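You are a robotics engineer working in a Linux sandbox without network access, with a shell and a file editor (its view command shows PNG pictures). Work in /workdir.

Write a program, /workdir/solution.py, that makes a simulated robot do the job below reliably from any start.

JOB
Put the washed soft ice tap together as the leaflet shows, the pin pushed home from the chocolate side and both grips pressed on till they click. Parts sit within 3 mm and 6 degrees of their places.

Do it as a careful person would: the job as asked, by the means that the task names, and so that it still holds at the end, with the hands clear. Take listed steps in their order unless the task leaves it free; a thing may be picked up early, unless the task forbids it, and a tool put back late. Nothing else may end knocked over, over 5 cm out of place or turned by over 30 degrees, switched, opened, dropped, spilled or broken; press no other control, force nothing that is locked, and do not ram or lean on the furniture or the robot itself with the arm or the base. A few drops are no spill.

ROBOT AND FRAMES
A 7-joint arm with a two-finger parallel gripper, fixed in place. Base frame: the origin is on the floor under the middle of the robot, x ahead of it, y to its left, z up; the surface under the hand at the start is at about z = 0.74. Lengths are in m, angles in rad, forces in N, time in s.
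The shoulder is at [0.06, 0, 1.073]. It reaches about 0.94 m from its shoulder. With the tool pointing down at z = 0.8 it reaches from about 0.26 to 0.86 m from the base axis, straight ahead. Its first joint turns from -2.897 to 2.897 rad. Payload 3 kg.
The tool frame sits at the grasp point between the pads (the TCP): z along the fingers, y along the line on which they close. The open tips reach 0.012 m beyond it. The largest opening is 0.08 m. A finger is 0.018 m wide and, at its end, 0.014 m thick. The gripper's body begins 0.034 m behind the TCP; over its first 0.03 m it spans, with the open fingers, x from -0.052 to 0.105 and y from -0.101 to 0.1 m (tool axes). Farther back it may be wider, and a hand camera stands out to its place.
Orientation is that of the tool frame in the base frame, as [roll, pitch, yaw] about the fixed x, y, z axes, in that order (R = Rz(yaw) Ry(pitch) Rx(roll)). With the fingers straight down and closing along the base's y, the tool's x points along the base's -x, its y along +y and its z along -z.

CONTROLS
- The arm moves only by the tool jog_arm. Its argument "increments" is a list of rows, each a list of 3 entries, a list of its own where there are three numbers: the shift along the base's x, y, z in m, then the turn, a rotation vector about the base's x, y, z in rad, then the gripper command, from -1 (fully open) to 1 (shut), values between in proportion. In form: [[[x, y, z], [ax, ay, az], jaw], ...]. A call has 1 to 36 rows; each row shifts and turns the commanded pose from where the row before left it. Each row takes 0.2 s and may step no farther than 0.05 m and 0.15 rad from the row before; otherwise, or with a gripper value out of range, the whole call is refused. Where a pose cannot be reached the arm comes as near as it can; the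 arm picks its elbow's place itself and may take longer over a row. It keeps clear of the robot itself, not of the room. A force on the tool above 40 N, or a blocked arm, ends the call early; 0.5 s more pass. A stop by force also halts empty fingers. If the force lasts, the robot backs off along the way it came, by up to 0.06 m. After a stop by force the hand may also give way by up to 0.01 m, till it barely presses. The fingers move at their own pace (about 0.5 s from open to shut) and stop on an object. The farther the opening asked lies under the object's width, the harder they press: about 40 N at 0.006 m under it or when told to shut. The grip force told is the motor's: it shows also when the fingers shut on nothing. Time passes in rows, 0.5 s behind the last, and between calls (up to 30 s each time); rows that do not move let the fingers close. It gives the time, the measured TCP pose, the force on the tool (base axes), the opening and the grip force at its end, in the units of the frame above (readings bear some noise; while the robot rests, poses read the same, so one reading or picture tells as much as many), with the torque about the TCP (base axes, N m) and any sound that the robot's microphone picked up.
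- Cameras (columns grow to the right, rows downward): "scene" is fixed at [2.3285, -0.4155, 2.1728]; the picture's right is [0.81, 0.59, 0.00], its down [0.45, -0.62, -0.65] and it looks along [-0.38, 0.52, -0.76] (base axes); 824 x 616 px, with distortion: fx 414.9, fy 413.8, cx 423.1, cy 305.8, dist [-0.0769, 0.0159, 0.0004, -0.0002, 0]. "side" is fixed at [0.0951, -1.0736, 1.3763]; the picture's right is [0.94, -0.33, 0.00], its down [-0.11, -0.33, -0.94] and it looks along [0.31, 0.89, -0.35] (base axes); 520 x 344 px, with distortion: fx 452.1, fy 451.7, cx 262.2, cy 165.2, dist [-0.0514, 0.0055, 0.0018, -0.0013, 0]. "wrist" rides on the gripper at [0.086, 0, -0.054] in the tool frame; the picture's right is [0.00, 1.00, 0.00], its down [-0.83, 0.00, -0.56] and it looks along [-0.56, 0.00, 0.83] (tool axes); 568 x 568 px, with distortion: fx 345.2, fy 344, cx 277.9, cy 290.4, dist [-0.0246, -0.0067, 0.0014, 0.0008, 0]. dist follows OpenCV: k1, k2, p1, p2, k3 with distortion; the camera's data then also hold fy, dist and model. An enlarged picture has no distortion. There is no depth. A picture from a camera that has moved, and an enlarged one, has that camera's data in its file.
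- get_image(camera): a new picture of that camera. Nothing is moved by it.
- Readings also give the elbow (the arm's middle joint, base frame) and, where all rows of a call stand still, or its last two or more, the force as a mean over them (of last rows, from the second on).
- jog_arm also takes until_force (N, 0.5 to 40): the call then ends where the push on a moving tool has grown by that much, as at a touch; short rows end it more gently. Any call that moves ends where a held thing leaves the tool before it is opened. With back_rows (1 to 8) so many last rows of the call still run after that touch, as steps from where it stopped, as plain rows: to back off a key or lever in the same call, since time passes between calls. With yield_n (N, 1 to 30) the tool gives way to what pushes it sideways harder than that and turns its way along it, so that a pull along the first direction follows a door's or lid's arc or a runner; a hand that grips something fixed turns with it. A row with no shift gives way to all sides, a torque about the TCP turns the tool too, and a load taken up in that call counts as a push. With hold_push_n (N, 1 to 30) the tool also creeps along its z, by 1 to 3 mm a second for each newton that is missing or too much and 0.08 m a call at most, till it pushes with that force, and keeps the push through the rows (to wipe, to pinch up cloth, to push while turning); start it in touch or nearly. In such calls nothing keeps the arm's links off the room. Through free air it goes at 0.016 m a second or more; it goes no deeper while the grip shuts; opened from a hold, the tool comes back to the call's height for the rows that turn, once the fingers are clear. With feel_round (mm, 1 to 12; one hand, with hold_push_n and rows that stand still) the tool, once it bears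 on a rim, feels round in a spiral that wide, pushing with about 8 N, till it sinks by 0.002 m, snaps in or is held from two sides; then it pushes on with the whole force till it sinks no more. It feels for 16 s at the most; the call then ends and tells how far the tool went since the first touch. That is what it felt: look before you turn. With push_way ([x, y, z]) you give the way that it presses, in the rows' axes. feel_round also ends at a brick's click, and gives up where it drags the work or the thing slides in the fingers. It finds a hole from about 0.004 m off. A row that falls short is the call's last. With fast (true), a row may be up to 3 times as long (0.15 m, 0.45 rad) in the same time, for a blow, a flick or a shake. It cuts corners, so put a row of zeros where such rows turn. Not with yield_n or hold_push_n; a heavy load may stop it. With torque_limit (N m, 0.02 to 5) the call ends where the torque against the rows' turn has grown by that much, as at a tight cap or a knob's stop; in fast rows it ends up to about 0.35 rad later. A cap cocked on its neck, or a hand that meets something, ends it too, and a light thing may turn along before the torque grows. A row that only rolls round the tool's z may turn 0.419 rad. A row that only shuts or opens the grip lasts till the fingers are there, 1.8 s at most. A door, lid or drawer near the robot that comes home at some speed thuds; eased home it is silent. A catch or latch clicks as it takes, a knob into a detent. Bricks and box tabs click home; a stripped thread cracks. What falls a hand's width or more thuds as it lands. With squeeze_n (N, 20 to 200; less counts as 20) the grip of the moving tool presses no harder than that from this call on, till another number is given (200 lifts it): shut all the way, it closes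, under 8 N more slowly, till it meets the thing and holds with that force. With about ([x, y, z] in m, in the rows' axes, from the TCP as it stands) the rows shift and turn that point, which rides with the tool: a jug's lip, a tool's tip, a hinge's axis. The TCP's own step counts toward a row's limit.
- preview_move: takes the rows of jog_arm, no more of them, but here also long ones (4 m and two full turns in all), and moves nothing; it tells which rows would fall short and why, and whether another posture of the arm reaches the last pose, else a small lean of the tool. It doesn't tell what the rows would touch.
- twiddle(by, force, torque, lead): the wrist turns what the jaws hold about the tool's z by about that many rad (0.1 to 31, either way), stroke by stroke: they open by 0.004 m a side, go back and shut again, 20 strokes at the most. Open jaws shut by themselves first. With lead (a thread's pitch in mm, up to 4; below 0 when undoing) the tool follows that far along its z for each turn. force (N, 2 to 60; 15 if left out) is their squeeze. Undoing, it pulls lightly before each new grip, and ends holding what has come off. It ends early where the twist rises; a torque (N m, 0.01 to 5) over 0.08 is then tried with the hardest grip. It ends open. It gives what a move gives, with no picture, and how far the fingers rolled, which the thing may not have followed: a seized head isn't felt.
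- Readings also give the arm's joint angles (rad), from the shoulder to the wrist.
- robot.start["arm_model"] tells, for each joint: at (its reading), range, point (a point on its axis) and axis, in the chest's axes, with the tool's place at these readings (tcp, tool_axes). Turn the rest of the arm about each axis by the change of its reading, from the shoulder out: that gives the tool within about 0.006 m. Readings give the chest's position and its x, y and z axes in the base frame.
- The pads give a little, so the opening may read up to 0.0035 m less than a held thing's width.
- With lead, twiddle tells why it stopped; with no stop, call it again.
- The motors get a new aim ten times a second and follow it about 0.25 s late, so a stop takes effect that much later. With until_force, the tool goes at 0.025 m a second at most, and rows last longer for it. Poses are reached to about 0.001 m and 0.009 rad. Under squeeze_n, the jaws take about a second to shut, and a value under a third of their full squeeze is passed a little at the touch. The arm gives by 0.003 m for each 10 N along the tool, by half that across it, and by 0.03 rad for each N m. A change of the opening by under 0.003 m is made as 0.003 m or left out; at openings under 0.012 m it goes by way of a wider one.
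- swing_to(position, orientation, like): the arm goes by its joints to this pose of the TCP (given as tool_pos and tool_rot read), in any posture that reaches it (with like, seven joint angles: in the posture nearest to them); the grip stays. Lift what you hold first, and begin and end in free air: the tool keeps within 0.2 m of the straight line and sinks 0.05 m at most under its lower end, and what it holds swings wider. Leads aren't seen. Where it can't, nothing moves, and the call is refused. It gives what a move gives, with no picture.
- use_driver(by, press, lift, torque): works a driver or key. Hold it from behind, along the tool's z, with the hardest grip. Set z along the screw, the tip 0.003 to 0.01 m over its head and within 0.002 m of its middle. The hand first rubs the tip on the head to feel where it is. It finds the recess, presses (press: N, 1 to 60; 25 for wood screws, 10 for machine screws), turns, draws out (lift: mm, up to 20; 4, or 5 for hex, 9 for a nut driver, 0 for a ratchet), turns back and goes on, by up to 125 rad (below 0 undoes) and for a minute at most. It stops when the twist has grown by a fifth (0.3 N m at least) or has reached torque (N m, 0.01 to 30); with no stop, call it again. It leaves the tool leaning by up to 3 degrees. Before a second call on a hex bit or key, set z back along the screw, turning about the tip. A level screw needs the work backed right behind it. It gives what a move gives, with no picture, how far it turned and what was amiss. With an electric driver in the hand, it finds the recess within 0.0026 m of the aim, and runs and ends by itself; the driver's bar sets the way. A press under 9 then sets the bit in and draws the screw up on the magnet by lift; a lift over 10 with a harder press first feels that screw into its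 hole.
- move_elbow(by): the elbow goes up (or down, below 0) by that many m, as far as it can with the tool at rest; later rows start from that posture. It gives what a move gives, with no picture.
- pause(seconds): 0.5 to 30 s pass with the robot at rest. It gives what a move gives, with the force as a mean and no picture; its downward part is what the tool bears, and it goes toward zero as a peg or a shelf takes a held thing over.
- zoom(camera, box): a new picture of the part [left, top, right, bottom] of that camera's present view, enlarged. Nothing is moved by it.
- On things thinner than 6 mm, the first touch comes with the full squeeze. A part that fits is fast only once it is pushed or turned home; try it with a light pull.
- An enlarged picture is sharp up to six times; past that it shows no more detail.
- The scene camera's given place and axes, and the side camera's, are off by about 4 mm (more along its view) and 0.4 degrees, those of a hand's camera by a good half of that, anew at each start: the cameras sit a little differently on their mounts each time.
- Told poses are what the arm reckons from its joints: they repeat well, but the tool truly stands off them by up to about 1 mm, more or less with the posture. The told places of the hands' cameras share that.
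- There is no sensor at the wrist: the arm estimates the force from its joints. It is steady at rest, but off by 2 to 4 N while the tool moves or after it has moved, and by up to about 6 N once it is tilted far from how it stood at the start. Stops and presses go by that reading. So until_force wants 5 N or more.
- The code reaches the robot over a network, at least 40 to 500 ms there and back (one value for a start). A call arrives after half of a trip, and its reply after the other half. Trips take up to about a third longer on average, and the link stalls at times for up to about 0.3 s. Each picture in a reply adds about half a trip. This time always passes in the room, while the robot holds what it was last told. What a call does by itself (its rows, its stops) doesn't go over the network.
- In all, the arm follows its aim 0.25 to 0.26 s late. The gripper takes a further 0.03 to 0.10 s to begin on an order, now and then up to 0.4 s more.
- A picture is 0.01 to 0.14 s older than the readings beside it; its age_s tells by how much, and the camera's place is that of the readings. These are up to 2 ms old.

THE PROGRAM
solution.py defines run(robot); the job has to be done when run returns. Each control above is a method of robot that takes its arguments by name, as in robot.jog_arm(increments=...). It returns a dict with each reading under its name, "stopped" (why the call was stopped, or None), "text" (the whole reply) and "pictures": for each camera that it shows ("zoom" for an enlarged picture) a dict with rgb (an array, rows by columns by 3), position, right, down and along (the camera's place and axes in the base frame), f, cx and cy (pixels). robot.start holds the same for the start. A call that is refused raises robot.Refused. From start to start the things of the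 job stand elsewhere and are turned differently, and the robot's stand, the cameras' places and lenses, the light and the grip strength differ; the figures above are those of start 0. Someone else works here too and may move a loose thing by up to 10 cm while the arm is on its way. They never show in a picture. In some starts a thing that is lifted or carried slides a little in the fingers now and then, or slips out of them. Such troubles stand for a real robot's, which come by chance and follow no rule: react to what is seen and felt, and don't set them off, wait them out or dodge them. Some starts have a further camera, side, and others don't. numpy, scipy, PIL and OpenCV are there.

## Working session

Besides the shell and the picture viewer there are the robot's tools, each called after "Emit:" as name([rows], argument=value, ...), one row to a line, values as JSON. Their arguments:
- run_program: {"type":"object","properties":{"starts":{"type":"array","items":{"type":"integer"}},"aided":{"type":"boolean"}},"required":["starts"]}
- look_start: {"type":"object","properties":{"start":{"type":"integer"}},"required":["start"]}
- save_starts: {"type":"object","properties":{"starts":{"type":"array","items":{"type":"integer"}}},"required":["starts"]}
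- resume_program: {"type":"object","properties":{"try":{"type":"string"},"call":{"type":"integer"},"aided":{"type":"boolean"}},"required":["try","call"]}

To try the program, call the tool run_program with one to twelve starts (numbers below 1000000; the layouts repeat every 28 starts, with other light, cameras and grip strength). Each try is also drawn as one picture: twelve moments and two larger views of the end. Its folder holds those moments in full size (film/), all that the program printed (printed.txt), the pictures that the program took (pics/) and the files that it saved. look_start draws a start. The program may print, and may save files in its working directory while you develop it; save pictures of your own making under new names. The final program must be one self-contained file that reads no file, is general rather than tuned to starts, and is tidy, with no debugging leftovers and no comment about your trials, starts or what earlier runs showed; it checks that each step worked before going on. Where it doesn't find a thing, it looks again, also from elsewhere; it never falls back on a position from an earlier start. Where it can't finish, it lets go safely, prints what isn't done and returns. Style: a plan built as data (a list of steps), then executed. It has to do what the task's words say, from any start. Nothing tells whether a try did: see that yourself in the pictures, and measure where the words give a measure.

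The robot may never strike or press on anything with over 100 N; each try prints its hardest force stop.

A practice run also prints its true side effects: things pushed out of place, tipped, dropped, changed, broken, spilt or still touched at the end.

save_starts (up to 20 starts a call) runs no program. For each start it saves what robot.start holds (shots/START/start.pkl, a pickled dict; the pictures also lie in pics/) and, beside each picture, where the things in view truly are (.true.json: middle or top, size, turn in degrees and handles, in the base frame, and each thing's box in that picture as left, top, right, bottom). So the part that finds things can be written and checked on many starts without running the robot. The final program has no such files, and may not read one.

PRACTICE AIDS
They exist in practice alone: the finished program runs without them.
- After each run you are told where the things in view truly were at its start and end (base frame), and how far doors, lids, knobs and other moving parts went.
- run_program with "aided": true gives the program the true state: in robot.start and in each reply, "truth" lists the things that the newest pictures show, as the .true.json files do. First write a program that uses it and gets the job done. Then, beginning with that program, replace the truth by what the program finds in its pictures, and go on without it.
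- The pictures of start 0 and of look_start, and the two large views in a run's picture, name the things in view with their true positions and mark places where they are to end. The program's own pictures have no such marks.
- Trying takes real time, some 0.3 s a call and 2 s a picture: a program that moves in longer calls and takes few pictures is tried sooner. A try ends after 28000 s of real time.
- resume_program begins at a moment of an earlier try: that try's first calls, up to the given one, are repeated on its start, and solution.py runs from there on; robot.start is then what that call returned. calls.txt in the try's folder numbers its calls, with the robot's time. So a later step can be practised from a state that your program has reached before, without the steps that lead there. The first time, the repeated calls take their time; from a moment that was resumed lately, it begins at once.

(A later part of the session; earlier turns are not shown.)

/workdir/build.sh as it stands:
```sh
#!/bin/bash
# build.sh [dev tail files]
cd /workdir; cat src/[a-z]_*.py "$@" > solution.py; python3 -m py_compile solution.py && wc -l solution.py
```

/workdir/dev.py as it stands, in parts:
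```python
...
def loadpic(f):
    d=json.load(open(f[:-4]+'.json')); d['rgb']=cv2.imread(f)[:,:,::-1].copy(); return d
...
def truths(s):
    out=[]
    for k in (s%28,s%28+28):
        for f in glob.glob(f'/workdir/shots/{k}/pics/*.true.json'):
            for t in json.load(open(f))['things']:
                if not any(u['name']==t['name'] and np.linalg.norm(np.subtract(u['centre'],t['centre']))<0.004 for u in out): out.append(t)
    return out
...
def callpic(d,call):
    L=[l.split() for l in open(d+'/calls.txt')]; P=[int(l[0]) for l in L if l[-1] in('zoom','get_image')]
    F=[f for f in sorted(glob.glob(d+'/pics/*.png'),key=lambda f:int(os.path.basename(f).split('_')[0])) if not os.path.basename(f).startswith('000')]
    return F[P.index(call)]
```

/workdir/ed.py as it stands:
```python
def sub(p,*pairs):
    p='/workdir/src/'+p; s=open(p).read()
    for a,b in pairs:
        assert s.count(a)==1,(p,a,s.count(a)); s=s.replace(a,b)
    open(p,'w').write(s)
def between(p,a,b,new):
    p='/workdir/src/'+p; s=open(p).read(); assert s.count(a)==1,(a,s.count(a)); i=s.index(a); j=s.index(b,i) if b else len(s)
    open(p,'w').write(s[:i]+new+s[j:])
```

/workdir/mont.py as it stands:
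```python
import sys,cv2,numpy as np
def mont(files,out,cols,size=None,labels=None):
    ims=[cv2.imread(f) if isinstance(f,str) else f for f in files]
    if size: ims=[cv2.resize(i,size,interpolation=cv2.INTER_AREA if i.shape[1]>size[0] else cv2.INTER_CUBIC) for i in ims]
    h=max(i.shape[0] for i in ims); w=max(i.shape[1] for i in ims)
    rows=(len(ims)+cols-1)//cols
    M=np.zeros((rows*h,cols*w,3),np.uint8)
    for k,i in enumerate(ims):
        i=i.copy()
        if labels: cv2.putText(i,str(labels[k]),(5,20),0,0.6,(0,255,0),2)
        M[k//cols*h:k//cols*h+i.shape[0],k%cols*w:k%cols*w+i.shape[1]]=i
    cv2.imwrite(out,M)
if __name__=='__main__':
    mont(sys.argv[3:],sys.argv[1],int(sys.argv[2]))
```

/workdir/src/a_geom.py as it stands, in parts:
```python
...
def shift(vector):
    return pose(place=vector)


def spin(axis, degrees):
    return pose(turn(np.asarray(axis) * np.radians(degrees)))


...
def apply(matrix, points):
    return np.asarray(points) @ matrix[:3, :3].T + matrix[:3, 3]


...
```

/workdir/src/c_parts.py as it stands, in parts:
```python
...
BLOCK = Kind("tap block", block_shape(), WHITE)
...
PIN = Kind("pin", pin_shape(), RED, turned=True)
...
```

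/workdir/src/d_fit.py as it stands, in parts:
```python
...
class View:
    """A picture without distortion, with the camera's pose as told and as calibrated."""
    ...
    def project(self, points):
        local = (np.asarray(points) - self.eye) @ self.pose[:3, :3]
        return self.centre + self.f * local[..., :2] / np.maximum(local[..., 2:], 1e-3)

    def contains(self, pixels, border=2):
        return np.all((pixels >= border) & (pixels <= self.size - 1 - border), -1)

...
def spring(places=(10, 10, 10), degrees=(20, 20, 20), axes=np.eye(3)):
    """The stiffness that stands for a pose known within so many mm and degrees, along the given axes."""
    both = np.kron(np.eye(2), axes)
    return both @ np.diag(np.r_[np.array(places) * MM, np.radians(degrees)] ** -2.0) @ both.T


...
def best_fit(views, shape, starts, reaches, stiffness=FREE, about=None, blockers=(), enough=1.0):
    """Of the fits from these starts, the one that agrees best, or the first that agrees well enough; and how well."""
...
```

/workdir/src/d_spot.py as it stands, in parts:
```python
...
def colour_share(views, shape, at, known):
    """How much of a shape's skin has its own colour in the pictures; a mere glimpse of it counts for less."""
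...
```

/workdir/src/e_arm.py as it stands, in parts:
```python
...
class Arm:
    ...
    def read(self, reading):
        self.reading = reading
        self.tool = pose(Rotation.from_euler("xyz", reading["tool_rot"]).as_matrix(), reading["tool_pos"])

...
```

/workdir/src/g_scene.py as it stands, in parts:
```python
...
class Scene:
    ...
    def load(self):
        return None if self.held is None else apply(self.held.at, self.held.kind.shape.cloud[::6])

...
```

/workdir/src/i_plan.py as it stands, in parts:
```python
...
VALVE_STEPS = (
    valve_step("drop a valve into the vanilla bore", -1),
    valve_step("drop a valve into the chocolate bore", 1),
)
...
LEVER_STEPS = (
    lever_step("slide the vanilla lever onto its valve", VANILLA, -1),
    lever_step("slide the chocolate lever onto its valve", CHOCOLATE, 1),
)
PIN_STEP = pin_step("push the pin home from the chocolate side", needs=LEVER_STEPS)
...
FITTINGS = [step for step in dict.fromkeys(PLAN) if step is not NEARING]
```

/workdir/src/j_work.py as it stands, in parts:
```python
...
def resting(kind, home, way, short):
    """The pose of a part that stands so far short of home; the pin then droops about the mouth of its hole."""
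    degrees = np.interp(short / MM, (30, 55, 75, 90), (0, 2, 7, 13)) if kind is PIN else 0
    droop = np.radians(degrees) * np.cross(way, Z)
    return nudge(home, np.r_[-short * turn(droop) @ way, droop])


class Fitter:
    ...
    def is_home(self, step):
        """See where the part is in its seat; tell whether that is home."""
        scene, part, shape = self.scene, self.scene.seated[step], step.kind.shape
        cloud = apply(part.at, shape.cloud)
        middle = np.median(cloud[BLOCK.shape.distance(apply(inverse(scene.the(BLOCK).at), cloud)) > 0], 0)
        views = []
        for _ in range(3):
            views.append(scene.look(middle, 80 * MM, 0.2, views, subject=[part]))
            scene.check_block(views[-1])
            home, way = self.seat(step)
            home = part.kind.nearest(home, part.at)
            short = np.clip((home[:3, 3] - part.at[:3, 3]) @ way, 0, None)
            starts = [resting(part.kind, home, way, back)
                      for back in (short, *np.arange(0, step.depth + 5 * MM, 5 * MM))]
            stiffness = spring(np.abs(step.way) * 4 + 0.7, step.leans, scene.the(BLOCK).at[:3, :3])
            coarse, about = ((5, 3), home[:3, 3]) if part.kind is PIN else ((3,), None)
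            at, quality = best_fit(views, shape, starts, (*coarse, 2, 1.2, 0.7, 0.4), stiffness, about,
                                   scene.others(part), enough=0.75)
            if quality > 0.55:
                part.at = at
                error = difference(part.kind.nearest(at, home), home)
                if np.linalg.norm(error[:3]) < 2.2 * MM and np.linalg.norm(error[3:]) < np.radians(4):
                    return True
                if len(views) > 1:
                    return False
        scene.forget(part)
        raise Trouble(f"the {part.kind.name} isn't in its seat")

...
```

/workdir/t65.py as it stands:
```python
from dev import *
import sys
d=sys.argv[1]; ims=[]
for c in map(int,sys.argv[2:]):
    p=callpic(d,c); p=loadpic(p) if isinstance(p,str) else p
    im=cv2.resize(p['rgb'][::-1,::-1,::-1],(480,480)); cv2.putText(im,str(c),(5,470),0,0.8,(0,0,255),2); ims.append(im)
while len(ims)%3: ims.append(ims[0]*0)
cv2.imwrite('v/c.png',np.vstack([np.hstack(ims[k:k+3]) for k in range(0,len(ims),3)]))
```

View /workdir/runs/044_start250/film.png

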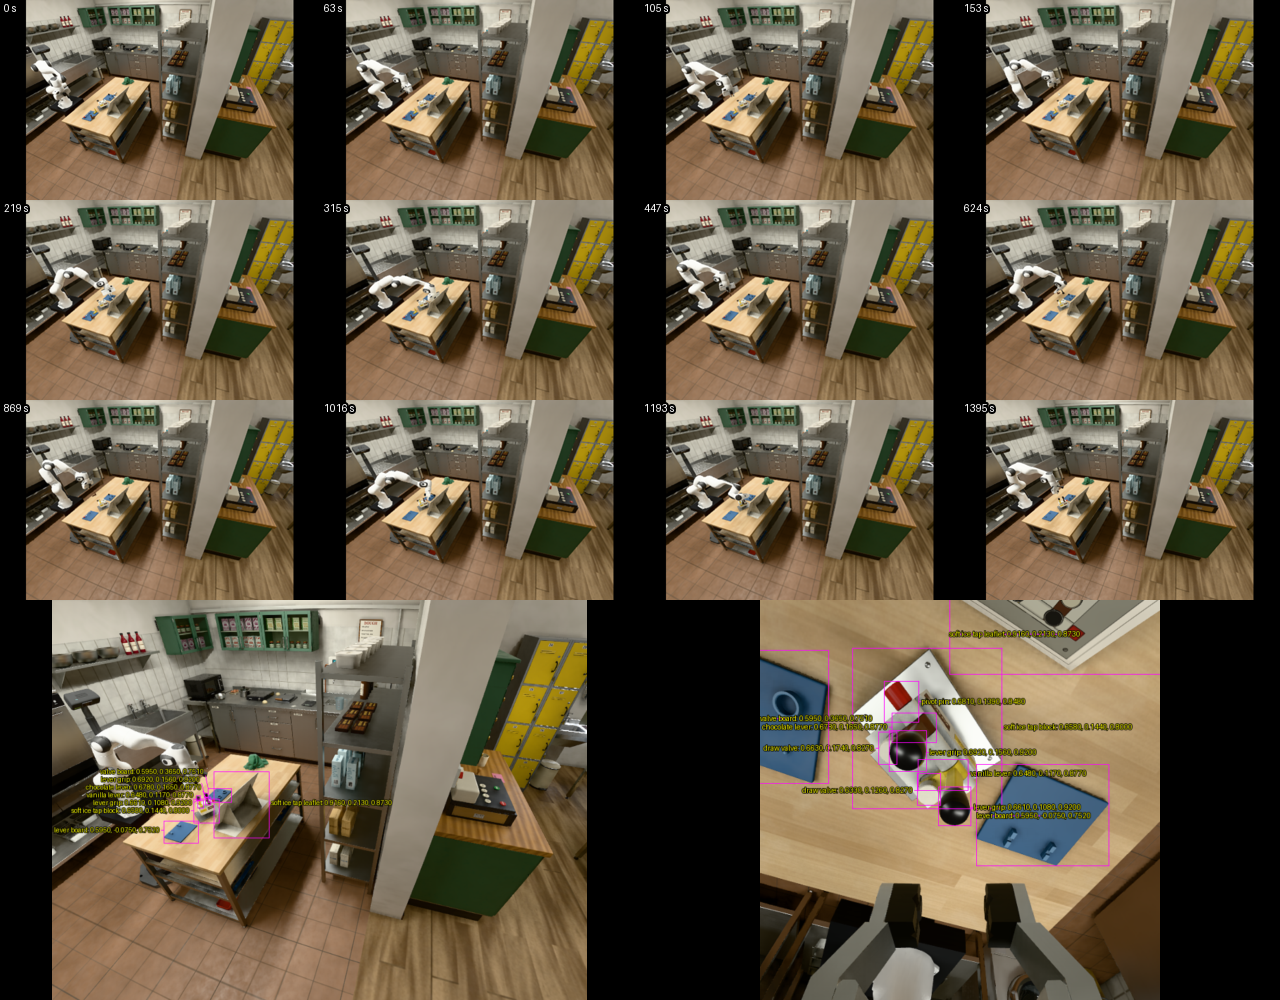

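```bash
cd /workdir && cat runs/044_start250/printed.txt; ls runs/044_start250; sed -n '470,693p' runs/044_start250/calls.txt | awk '{printf "%s:%s ", $1, substr($NF,1,3)} END{print ""}'; head -3 runs/044_start250/calls.txt
```

```text
drop a valve into the chocolate bore: a move ended early: the held thing left the tool; the commanded pose is now the measured one
slide the chocolate lever onto its valve: a move ended early: the held thing left the tool; the commanded pose is now the measured one
slide the chocolate lever onto its valve: the chocolate lever has slipped out of the fingers
slide the chocolate lever onto its valve: a move ended early: the held thing left the tool; the commanded pose is now the measured one
slide the chocolate lever onto its valve: a move ended early: the held thing left the tool; the commanded pose is now the measured one
push the pin home from the chocolate side: the pin isn't in its seat
push the pin home from the chocolate side: the pin isn't in its seat
calls.txt
film
film.png
pics
printed.txt
solution.py
470:swi 471:zoo 472:zoo 473:jog 474:jog 475:jog 476:jog 477:jog 478:jog 479:swi 480:zoo 481:swi 482:zoo 483:swi 484:zoo 485:jog 486:swi 487:zoo 488:jog 489:jog 490:jog 491:jog 492:jog 493:zoo 494:swi 495:swi 496:swi 497:zoo 498:zoo 499:jog 500:jog 501:jog 502:jog 503:zoo 504:jog 505:jog 506:jog 507:jog 508:jog 509:jog 510:jog 511:jog 512:jog 513:swi 514:zoo 515:swi 516:zoo 517:swi 518:zoo 519:swi 520:get 521:jog 522:swi 523:get 524:swi 525:get 526:swi 527:get 528:swi 529:zoo 530:swi 531:zoo 532:swi 533:zoo 534:swi 535:zoo 536:swi 537:zoo 538:swi 539:zoo 540:swi 541:zoo 542:swi 543:zoo 544:swi 545:zoo 546:swi 547:zoo 548:swi 549:swi 550:swi 551:zoo 552:swi 553:swi 554:zoo 555:swi 556:zoo 557:swi 558:swi 559:zoo 560:swi 561:zoo 562:jog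 563:swi 564:swi 565:zoo 566:jog 567:jog 568:jog 569:jog 570:jog 571:zoo 572:swi 573:swi 574:zoo 575:zoo 576:jog 577:jog 578:jog 579:jog 580:jog 581:swi 582:zoo 583:jog 584:swi 585:swi 586:zoo 587:jog 588:jog 589:jog 590:jog 591:jog 592:zoo 593:swi 594:swi 595:zoo 596:zoo 597:jog 598:jog 599:jog 600:jog 601:jog 602:jog 603:swi 604:zoo 605:swi 606:zoo 607:swi 608:swi 609:swi 610:zoo 611:swi 612:swi 613:zoo 614:swi 615:get 616:jog 617:swi 618:get 619:swi 620:get 621:swi 622:get 623:swi 624:zoo 625:swi 626:zoo 627:swi 628:zoo 629:swi 630:zoo 631:swi 632:swi 633:zoo 634:swi 635:swi 636:zoo 637:swi 638:swi 639:zoo 640:swi 641:swi 642:zoo 643:swi 644:swi 645:zoo 646:jog 647:swi 648:swi 649:zoo 650:jog 651:jog 652:jog 653:jog 654:jog 655:zoo 656:swi 657:swi 658:zoo 659:jog 660:jog 661:jog 662:jog 663:swi 664:zoo 665:swi 666:zoo 667:jog 668:swi 669:zoo 670:jog 671:jog 672:jog 673:jog 674:jog 675:zoo 676:swi 677:swi 678:zoo 679:zoo 680:jog 681:jog 682:jog 683:jog 684:jog 685:jog 686:jog 687:jog 688:swi 689:swi 690:swi 691:zoo 692:swi 693:zoo 
1 1.2 s jog_arm
2 4.2 s swing_to
3 4.3 s get_image
```

```bash
cd /workdir && python3 t65.py runs/044_start250 514 516 518 604 606 610 613 636 639
```

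```text
(no output)
```

View /workdir/v/c.png

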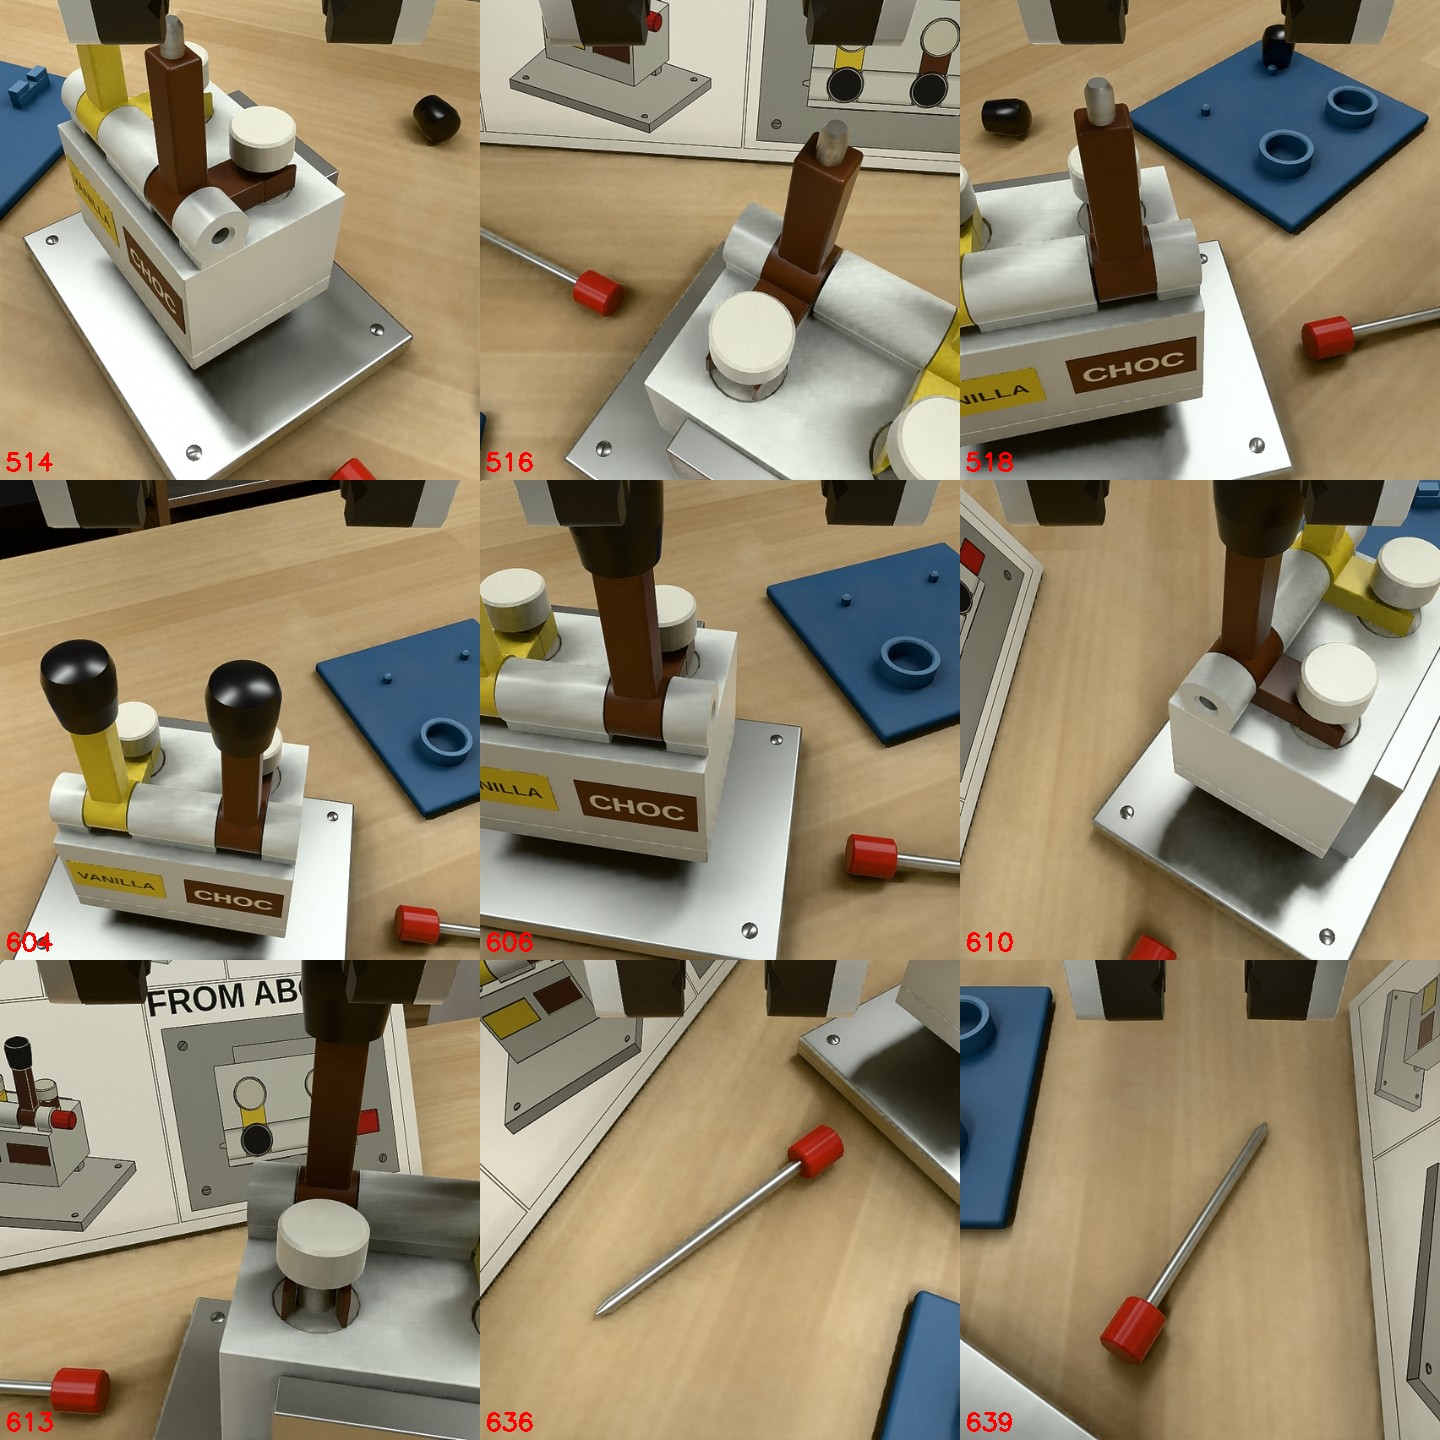

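```bash
cd /workdir && python3 t65.py runs/044_start250 503 539 541 543 545 547 551 554 556 559 561 565; sed -n '/^def colour_share/,/^def /p' src/*.py; sed -n '/^def match_edges/,/^def /p' src/d_fit.py
```

```text
def colour_share(views, shape, at, known):
    """How much of a shape's skin has its own colour in the pictures; a mere glimpse of it counts for less."""
    shares = []
    for view in views:
        rows, columns, colours = skin_pixels(view, shape, at, known)
        shares += [*view.colours[colours, rows, columns]]
    return np.sum(shares) / max(len(shares), 20 * len(views))


def lever_flavour(views, at, known):
def match_edges(view, shape, at, reach, blockers=()):
    """Search the picture for the model's edges, so far to either side of them."""
    points, ways, out, colours = shape.lines(at, view.eye, [*view.blockers, *blockers])
    pixels = view.project(points)
    tangent = view.project(points + 0.1 * MM * ways) - pixels
    scale = view.f / np.maximum(view.depth(points), 0.01)
    keep = view.contains(pixels, 4) & (np.linalg.norm(tangent, axis=1) > 0.03 * MM * scale)
    if keep.sum() < 8:
        return None
    points, pixels, tangent, scale = points[keep], pixels[keep], unit(tangent[keep]), scale[keep]
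    out, colours = view.project(points + 0.1 * MM * out[keep]) - pixels, colours[keep]
    normal = tangent[:, ::-1] * (1, -1)
    normal *= np.where(np.sum(normal * out, 1) < 0, -1, 1)[:, None]
    span = max(reach * np.median(scale), 3.0)
    stride = max(span / 14, 0.7)
    steps = np.arange(-int(span / stride) - 2, int(span / stride) + 3) * stride
    image = view.tones(0.8 * stride)
    line = pixels[:, None] + steps[:, None] * normal[:, None]
    side = max(1.5, 0.35 * MM * np.median(scale))
    profile = sum(sample(image, line + k * side * tangent[:, None]) for k in (-1, 0, 1)) / 3
    slope = np.linalg.norm(profile[:, 2:] - profile[:, :-2], axis=2)
    before, here, after, steps = slope[:, :-2], slope[:, 1:-1], slope[:, 2:], steps[2:-2]
    peaks = (here >= before) & (here > after)
    merit = peaks * np.sqrt(np.minimum(here, 0.5)) * np.exp(-0.5 * (steps / (0.7 * span)) ** 2)
    beside = max(0.7 * MM * np.median(scale), 2.0) * normal[:, None]
    for colour in set(colours) - {PLAIN}:
        rows = (colours == colour) & out.any(1)
        if rows.any():
            inner, outer = (sample(view.colours[colour], line[rows, 2:-2] + k * beside[rows]) for k in (-1, 1))
            merit[rows] *= 0.35 + np.maximum(inner - outer, -0.25)
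    pick = np.arange(len(points)), merit.argmax(1)
    bend = np.minimum(before[pick] - 2 * here[pick] + after[pick], -1e-6)
    found = steps[pick[1]] + stride * np.clip(0.5 * (before[pick] - after[pick]) / bend, -0.5, 0.5)
    weight = peaks[pick] * np.clip((here[pick] - 0.015) / 0.06, 0, 1)
    slant = np.sum(normal * (pixels - view.centre), 1) / view.f
    across = np.column_stack([normal, -slant]) @ view.pose[:3, :3].T
    return Match(points, across, found / scale, weight)


def robust(residual, width):
```

View /workdir/v/c.png

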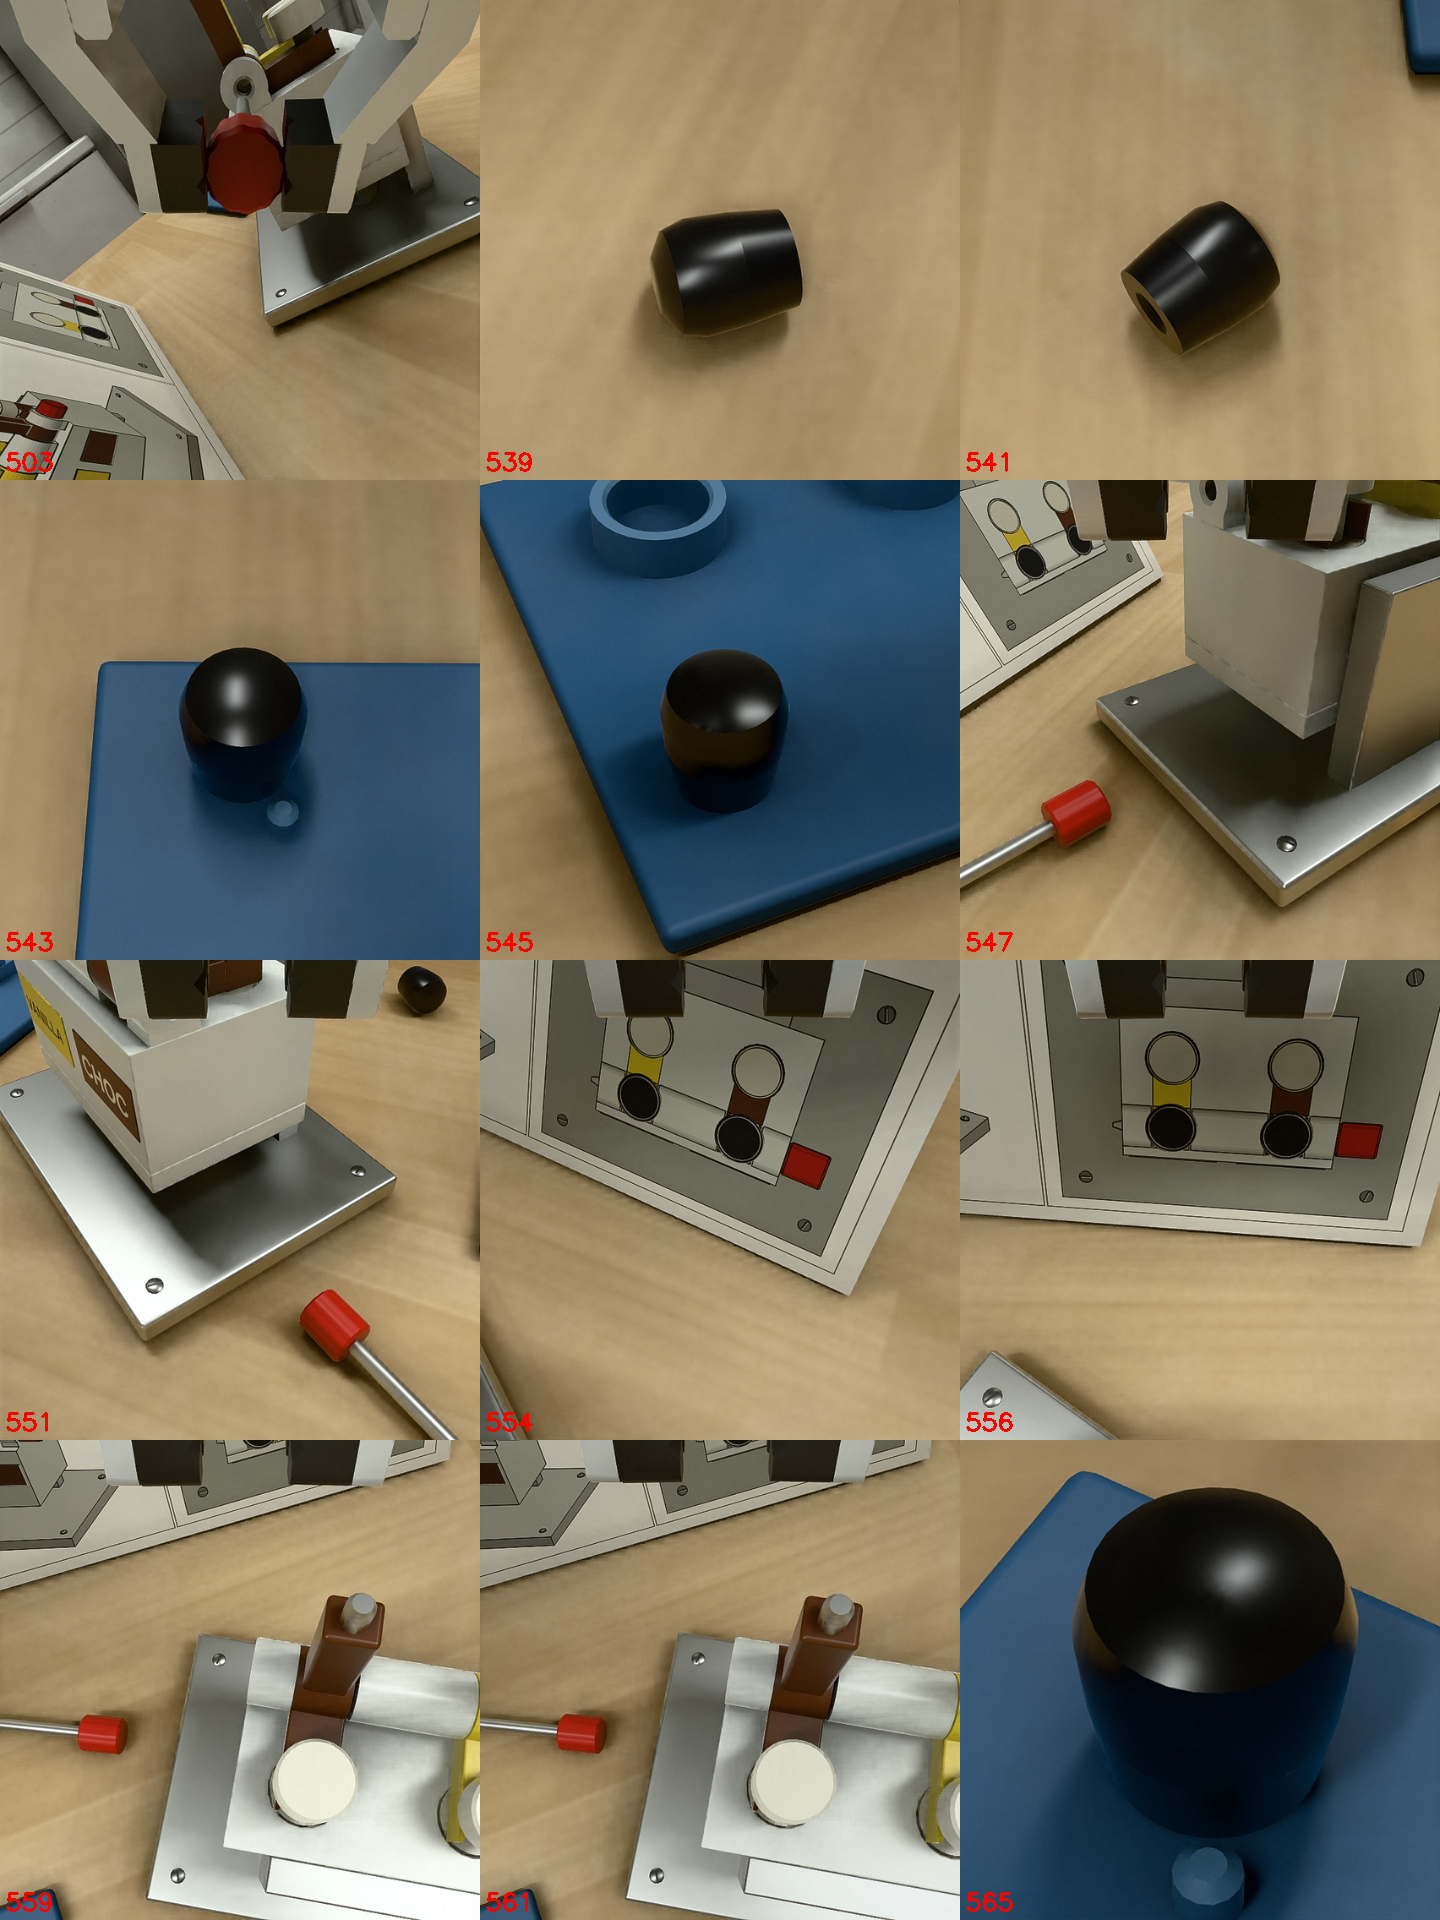

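```bash
cd /workdir && sed -n '/^def skin_pixels/,/^def colour_share/p' src/*.py; sed -n '/def colours/,/^    def \|^def /p' src/*.py | head -50; cat > t75.py <<'E'
from dev import *
d='runs/044_start250'
for c in (514,516,518,559,561,604,606,610,613,664,691):
    v=View(loadpic(callpic(d,c)))
    block=shift((0.658,0.144,0.74))@spin(Z,58)
    block,qb=best_fit([v],BLOCK.shape,[block],(6,4,3,2,1.2,0.7),spring((3,3,3),(0.3,0.3,1)))
    step=PIN_STEP; home=block@step.home; way=block[:3,:3]@step.way
    others=[(BLOCK.shape,block)]+[(s.kind.shape,block@s.home) for s in (*VALVE_STEPS,*LEVER_STEPS)]
    out=[]
    for about,leans,R in ((None,(1,1,1),(3,)),(home[:3,3],(1,3,3),(5,3))):
        starts=[resting(PIN,home,way,b) for b in np.arange(0,0.114,0.005)]
        at,q=best_fit([v],PIN.shape,starts,(*R,2,1.2,0.7,0.4),spring((4.7,0.7,0.7),leans,block[:3,:3]),about,others,enough=0.75)
        out.append(f'q{q:.2f} back{(home[:3,3]-at[:3,3])@way*1000:.1f} col{colour_share([v],PIN.shape,at,others):.2f}')
    print(c,round(qb,2),out)
E
python3 t75.py
```

```text
def skin_pixels(view, shape, at, known):
    """The rows and columns in which a shape's skin shows, and the colours that it should have there."""
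    points, normals = apply(at, shape.dots[:, :3]), shape.dots[:, 3:6] @ at[:3, :3].T
    pixels = view.project(points)
    shows = view.contains(pixels) & (np.sum(normals * unit(view.eye - points), 1) > 0.35)
    shows &= shape.shown(at, view.eye, points, [*view.blockers, *known])
    return *pixels[shows, ::-1].round().astype(int).T, shape.dots[shows, 6].astype(int)


def colour_share(views, shape, at, known):
    def colours(self):
        """For each colour, how well each pixel has it, from 0 to 1. Hues count from that of the table."""
        warm, rich, light = self.hues[0] - self.tint[0], self.hues[1] - self.tint[1], self.hues[2]
        maps = np.zeros((PLAIN + 1, *light.shape), np.float32)
        maps[BLUE] = ramp(warm, -0.28, -0.42) * ramp(rich, -0.25, -0.4)
        maps[RED] = ramp(warm, 0.65, 0.95) * ramp(light + warm, -1.0, -0.6)
        maps[YELLOW] = ramp(rich - 2.5 * np.maximum(warm, 0), 0.15, 0.35) * ramp(warm, -0.35, -0.2)
        maps[YELLOW] *= ramp(light, -1.6, -1.1)
        maps[BROWN] = ramp(warm - 0.25 * np.maximum(rich, 0), 0.1, 0.22) * ramp(light, -0.2, -0.5) * (1 - maps[RED])
        maps[BLACK] = ramp(light + 0.5 * maps[BLUE], -0.55, -0.9) * ramp(warm, 0.4, 0.2)
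        maps[BLACK] *= 1 - ramp(warm, -0.4, -0.6) * ramp(rich, -0.25, -0.1)
        pale = ramp(rich + warm, -0.12, -0.24) * (1 - maps[BLUE]) * ramp(warm, -0.6, -0.45)
        maps[WHITE] = np.maximum(pale * ramp(light, -1.1, -0.7), maps[RED])
        maps[STEEL] = np.maximum(pale, 0.5 * maps[BLACK])
        maps[PAPER] = cv2.medianBlur(pale.astype(np.float32), 5)
        maps[WOOD] = ramp(np.abs(warm), 0.11, 0.07) * ramp(np.abs(rich), 0.18, 0.12) * ramp(light, -0.55, -0.4)
        return maps

    def cover(self, solids, at, grown):
514 0.62 ['q0.26 back45.2 col0.44', 'q0.24 back43.7 col0.40']
516 0.74 ['q0.19 back-0.4 col0.00', 'q0.21 back-0.3 col0.00']
518 0.79 ['q0.24 back8.3 col0.07', 'q0.25 back8.2 col0.07']
559 0.78 ['q0.69 back-0.9 col0.00', 'q0.68 back-0.9 col0.00']
561 0.77 ['q0.69 back-0.8 col0.00', 'q0.68 back-0.8 col0.00']
604 0.74 ['q0.35 back0.3 col0.00', 'q0.34 back0.3 col0.00']
606 0.75 ['q0.24 back106.9 col0.29', 'q0.27 back28.1 col0.18']
610 0.63 ['q0.34 back34.1 col0.31', 'q0.35 back32.3 col0.31']
613 0.75 ['q0.43 back-0.7 col0.00', 'q0.43 back-0.8 col0.00']
664 0.0 ['q0.00 back-0.0 col0.00', 'q0.00 back0.0 col0.00']
691 0.59 ['q0.89 back0.0 col1.00', 'q0.88 back0.2 col1.00']
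```

```bash
cd /workdir && sed -n 20,40p dev.py; cat > t76.py <<'E'
from dev import *
import re,sys
rows=[]
for d in sys.argv[2:]:
    s=int(d.split('start')[1]); L=open(d+'/log.txt').read().split('\n')
    T=[t for t in truths(s%28) if 'block' in t['name']][0] if False else None
    tr=truths(s%28); b=tr['soft ice tap block'] if isinstance(tr,dict) else [t for t in tr if 'block' in t['name']][0]
    if isinstance(b,list): b=b[0]
    yaw=[v for k,v in b.items() if 'turn' in k or 'yaw' in k][0]
    done=[]
    zooms=[int(l.split()[0]) for l in open(d+'/calls.txt') if l.split()[-1]=='zoom']
    for i,l in enumerate(L):
        if not l.startswith('IS_HOME'): continue
        step=[x for x in FITTINGS if x.words in l][0]
        j=i+1; call=None
        while 'fit ' not in L[j] and not L[j].startswith('TROUBLE'):
            m=re.match(r'\s+(\d+) ',L[j]); call=int(m.group(1)) if m else call; j+=1
        k=j
        while 'is_home ->' not in L[k] and 'TROUBLE' not in L[k]: k+=1
        if 'True' not in L[k] or call is None: continue
        if step not in done: done.append(step)
        c=min(z for z in zooms if z>call)
        v=View(loadpic(callpic(d,c)))
        block=shift((*b['centre'][:2],0.74))@spin(Z,yaw)
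        block,qb=best_fit([v],BLOCK.shape,[block],(6,4,3,2,1.2,0.7),spring((3,3,3),(0.3,0.3,1)))
        if qb<0.6: continue
        for st in FITTINGS:
            if st is not step and st in done: continue
            home=block@st.home
            if not v.contains(v.project(apply(home,st.kind.shape.middle if st.kind is not PIN else (0,0,-0.01))),60): continue
            others=[(BLOCK.shape,block)]+[(x.kind.shape,block@x.home) for x in done if x is not st]
            at,q=best_fit([v],st.kind.shape,[home],(3,2,1.2,0.7,0.4),spring(np.abs(st.way)*4+0.7,st.leans,block[:3,:3]),None,others)
            rows.append((st.kind.name,st is step,q,colour_share([v],st.kind.shape,at,others),d,c))
pickle.dump(rows,open(sys.argv[1],'wb'))
E
(python3 t76.py v/r1.pkl runs/042_* & python3 t76.py v/r2.pkl runs/043_* ; wait) 2>&1 | tail -5; python3 - <<'E'
import pickle,numpy as np
R=pickle.load(open('v/r1.pkl','rb'))+pickle.load(open('v/r2.pkl','rb'))
for k in sorted({r[0] for r in R}):
    for p in (True,False):
        S=np.array([r[2:4] for r in R if r[0]==k and r[1]==p])
        if len(S): print(k,p,len(S),'q',np.percentile(S[:,0],(0,5,50,95,100)).round(2),'col',np.percentile(S[:,1],(0,5,50,95,100)).round(2))
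E
```

```text
    return im[::-1,::-1].copy() if flip else im
def M(o): return pose(Rotation.from_euler('xyz',o['tool_rot']).as_matrix(),o['tool_pos'])
def truths(s):
    out=[]
    for k in (s%28,s%28+28):
        for f in glob.glob(f'/workdir/shots/{k}/pics/*.true.json'):
            for t in json.load(open(f))['things']:
                if not any(u['name']==t['name'] and np.linalg.norm(np.subtract(u['centre'],t['centre']))<0.004 for u in out): out.append(t)
    return out
def dataset(s):
    d=sorted(glob.glob(f'/workdir/runs/*_start{s}/data.pkl'))[-1]; D=pickle.load(open(d,'rb')); d=os.path.dirname(d)
    for e,f in zip(D['log'],sorted(glob.glob(f"{d}/pics/*.png"))[-len(D['log']):]):
        v=View(loadpic(f),D['tint']); v.pose=v.told@D['corr']; v.blockers=[(fingers_shape(round(e['width'],3)),e['tool'])]; v.tool=e['tool']; e['view']=v
    K={k.name:k for k in FIXTURES}; D['things']=[Thing(K[n],at) for n,at in D['things']]
    D['over']=[e['view'] for e in D['log'] if e['tag']=='over']; D['block']=[e['view'] for e in D['log'] if e['tag']=='block']
    P=[e for e in D['log'] if isinstance(e['tag'],dict)]
    D['parts']=[(P[k]['tag'],[P[k]['view'],P[k+1]['view']]) for k in range(0,len(P),2)]
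    return D
KINDS={'draw valve':VALVE,'vanilla lever':VANILLA,'chocolate lever':CHOCOLATE,'pivot pin':PIN,'lever grip':GRIP}
class Mock:
    class Refused(Exception): pass
chocolate lever True 39 q [0.73 0.75 0.85 0.93 0.95] col [0.24 0.3  0.66 0.85 0.9 ]
chocolate lever False 48 q [0.16 0.23 0.3  0.37 0.38] col [0.   0.   0.02 0.11 0.18]
grip True 34 q [0.88 0.9  0.94 0.98 0.98] col [0.83 0.86 0.93 0.97 0.98]
grip False 111 q [0.05 0.07 0.18 0.32 0.43] col [0.   0.   0.08 0.3  0.5 ]
pin True 24 q [0.75 0.76 0.86 0.92 0.94] col [0.78 0.8  0.94 0.99 1.  ]
pin False 62 q [0.08 0.1  0.22 0.43 0.5 ] col [0.   0.   0.   0.43 0.46]
valve True 38 q [0.78 0.79 0.86 0.91 0.93] col [0.72 0.75 1.   1.   1.  ]
valve False 19 q [0.13 0.15 0.19 0.25 0.26] col [0.56 0.58 0.67 0.8  0.82]
vanilla lever True 37 q [0.8  0.81 0.89 0.94 0.97] col [0.81 0.86 0.93 0.96 0.97]
vanilla lever False 35 q [0.22 0.26 0.35 0.49 0.54] col [0.   0.   0.02 0.12 0.12]
```

```bash
cd /workdir && python3 - <<'E'
from ed import *
sub('j_work.py',("""            at, quality = best_fit(views, shape, starts, (*coarse, 2, 1.2, 0.7, 0.4), stiffness, about,
                                   scene.others(part), enough=0.75)
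            if quality > 0.55:
""","""            others = scene.others(part)
            at, quality = best_fit(views, shape, starts, (*coarse, 2, 1.2, 0.7, 0.4), stiffness, about, others, 0.75)
            if quality - max(0.4 - colour_share(views, shape, at, others), 0) > 0.55:
"""))
E
./build.sh tail_spy.py tail_dev.py; python3 t65.py runs/044_start250 487 493 497 498 503 514; sed -n '486,513p' runs/044_start250/calls.txt | tr '\n' ';'
```

```text
2520 solution.py
486 963.7 s swing_to;487 963.7 s zoom;488 966.2 s jog_arm;489 970.8 s jog_arm;490 971.8 s jog_arm;491 973.1 s jog_arm;492 975.3 s jog_arm;493 975.4 s zoom;494 980.1 s swing_to;495 982.5 s swing_to;496 983.7 s swing_to;497 983.8 s zoom;498 984.0 s zoom;499 985.2 s jog_arm;500 986.0 s jog_arm;501 988.8 s jog_arm;502 989.8 s jog_arm;503 989.9 s zoom;504 992.0 s jog_arm;505 993.1 s jog_arm;506 1000.9 s jog_arm;507 1008.6 s jog_arm;508 1016.4 s jog_arm;509 1018.8 s jog_arm;510 1019.6 s jog_arm;511 1021.7 s jog_arm;512 1024.1 s jog_arm;513 1025.8 s swing_to;
```

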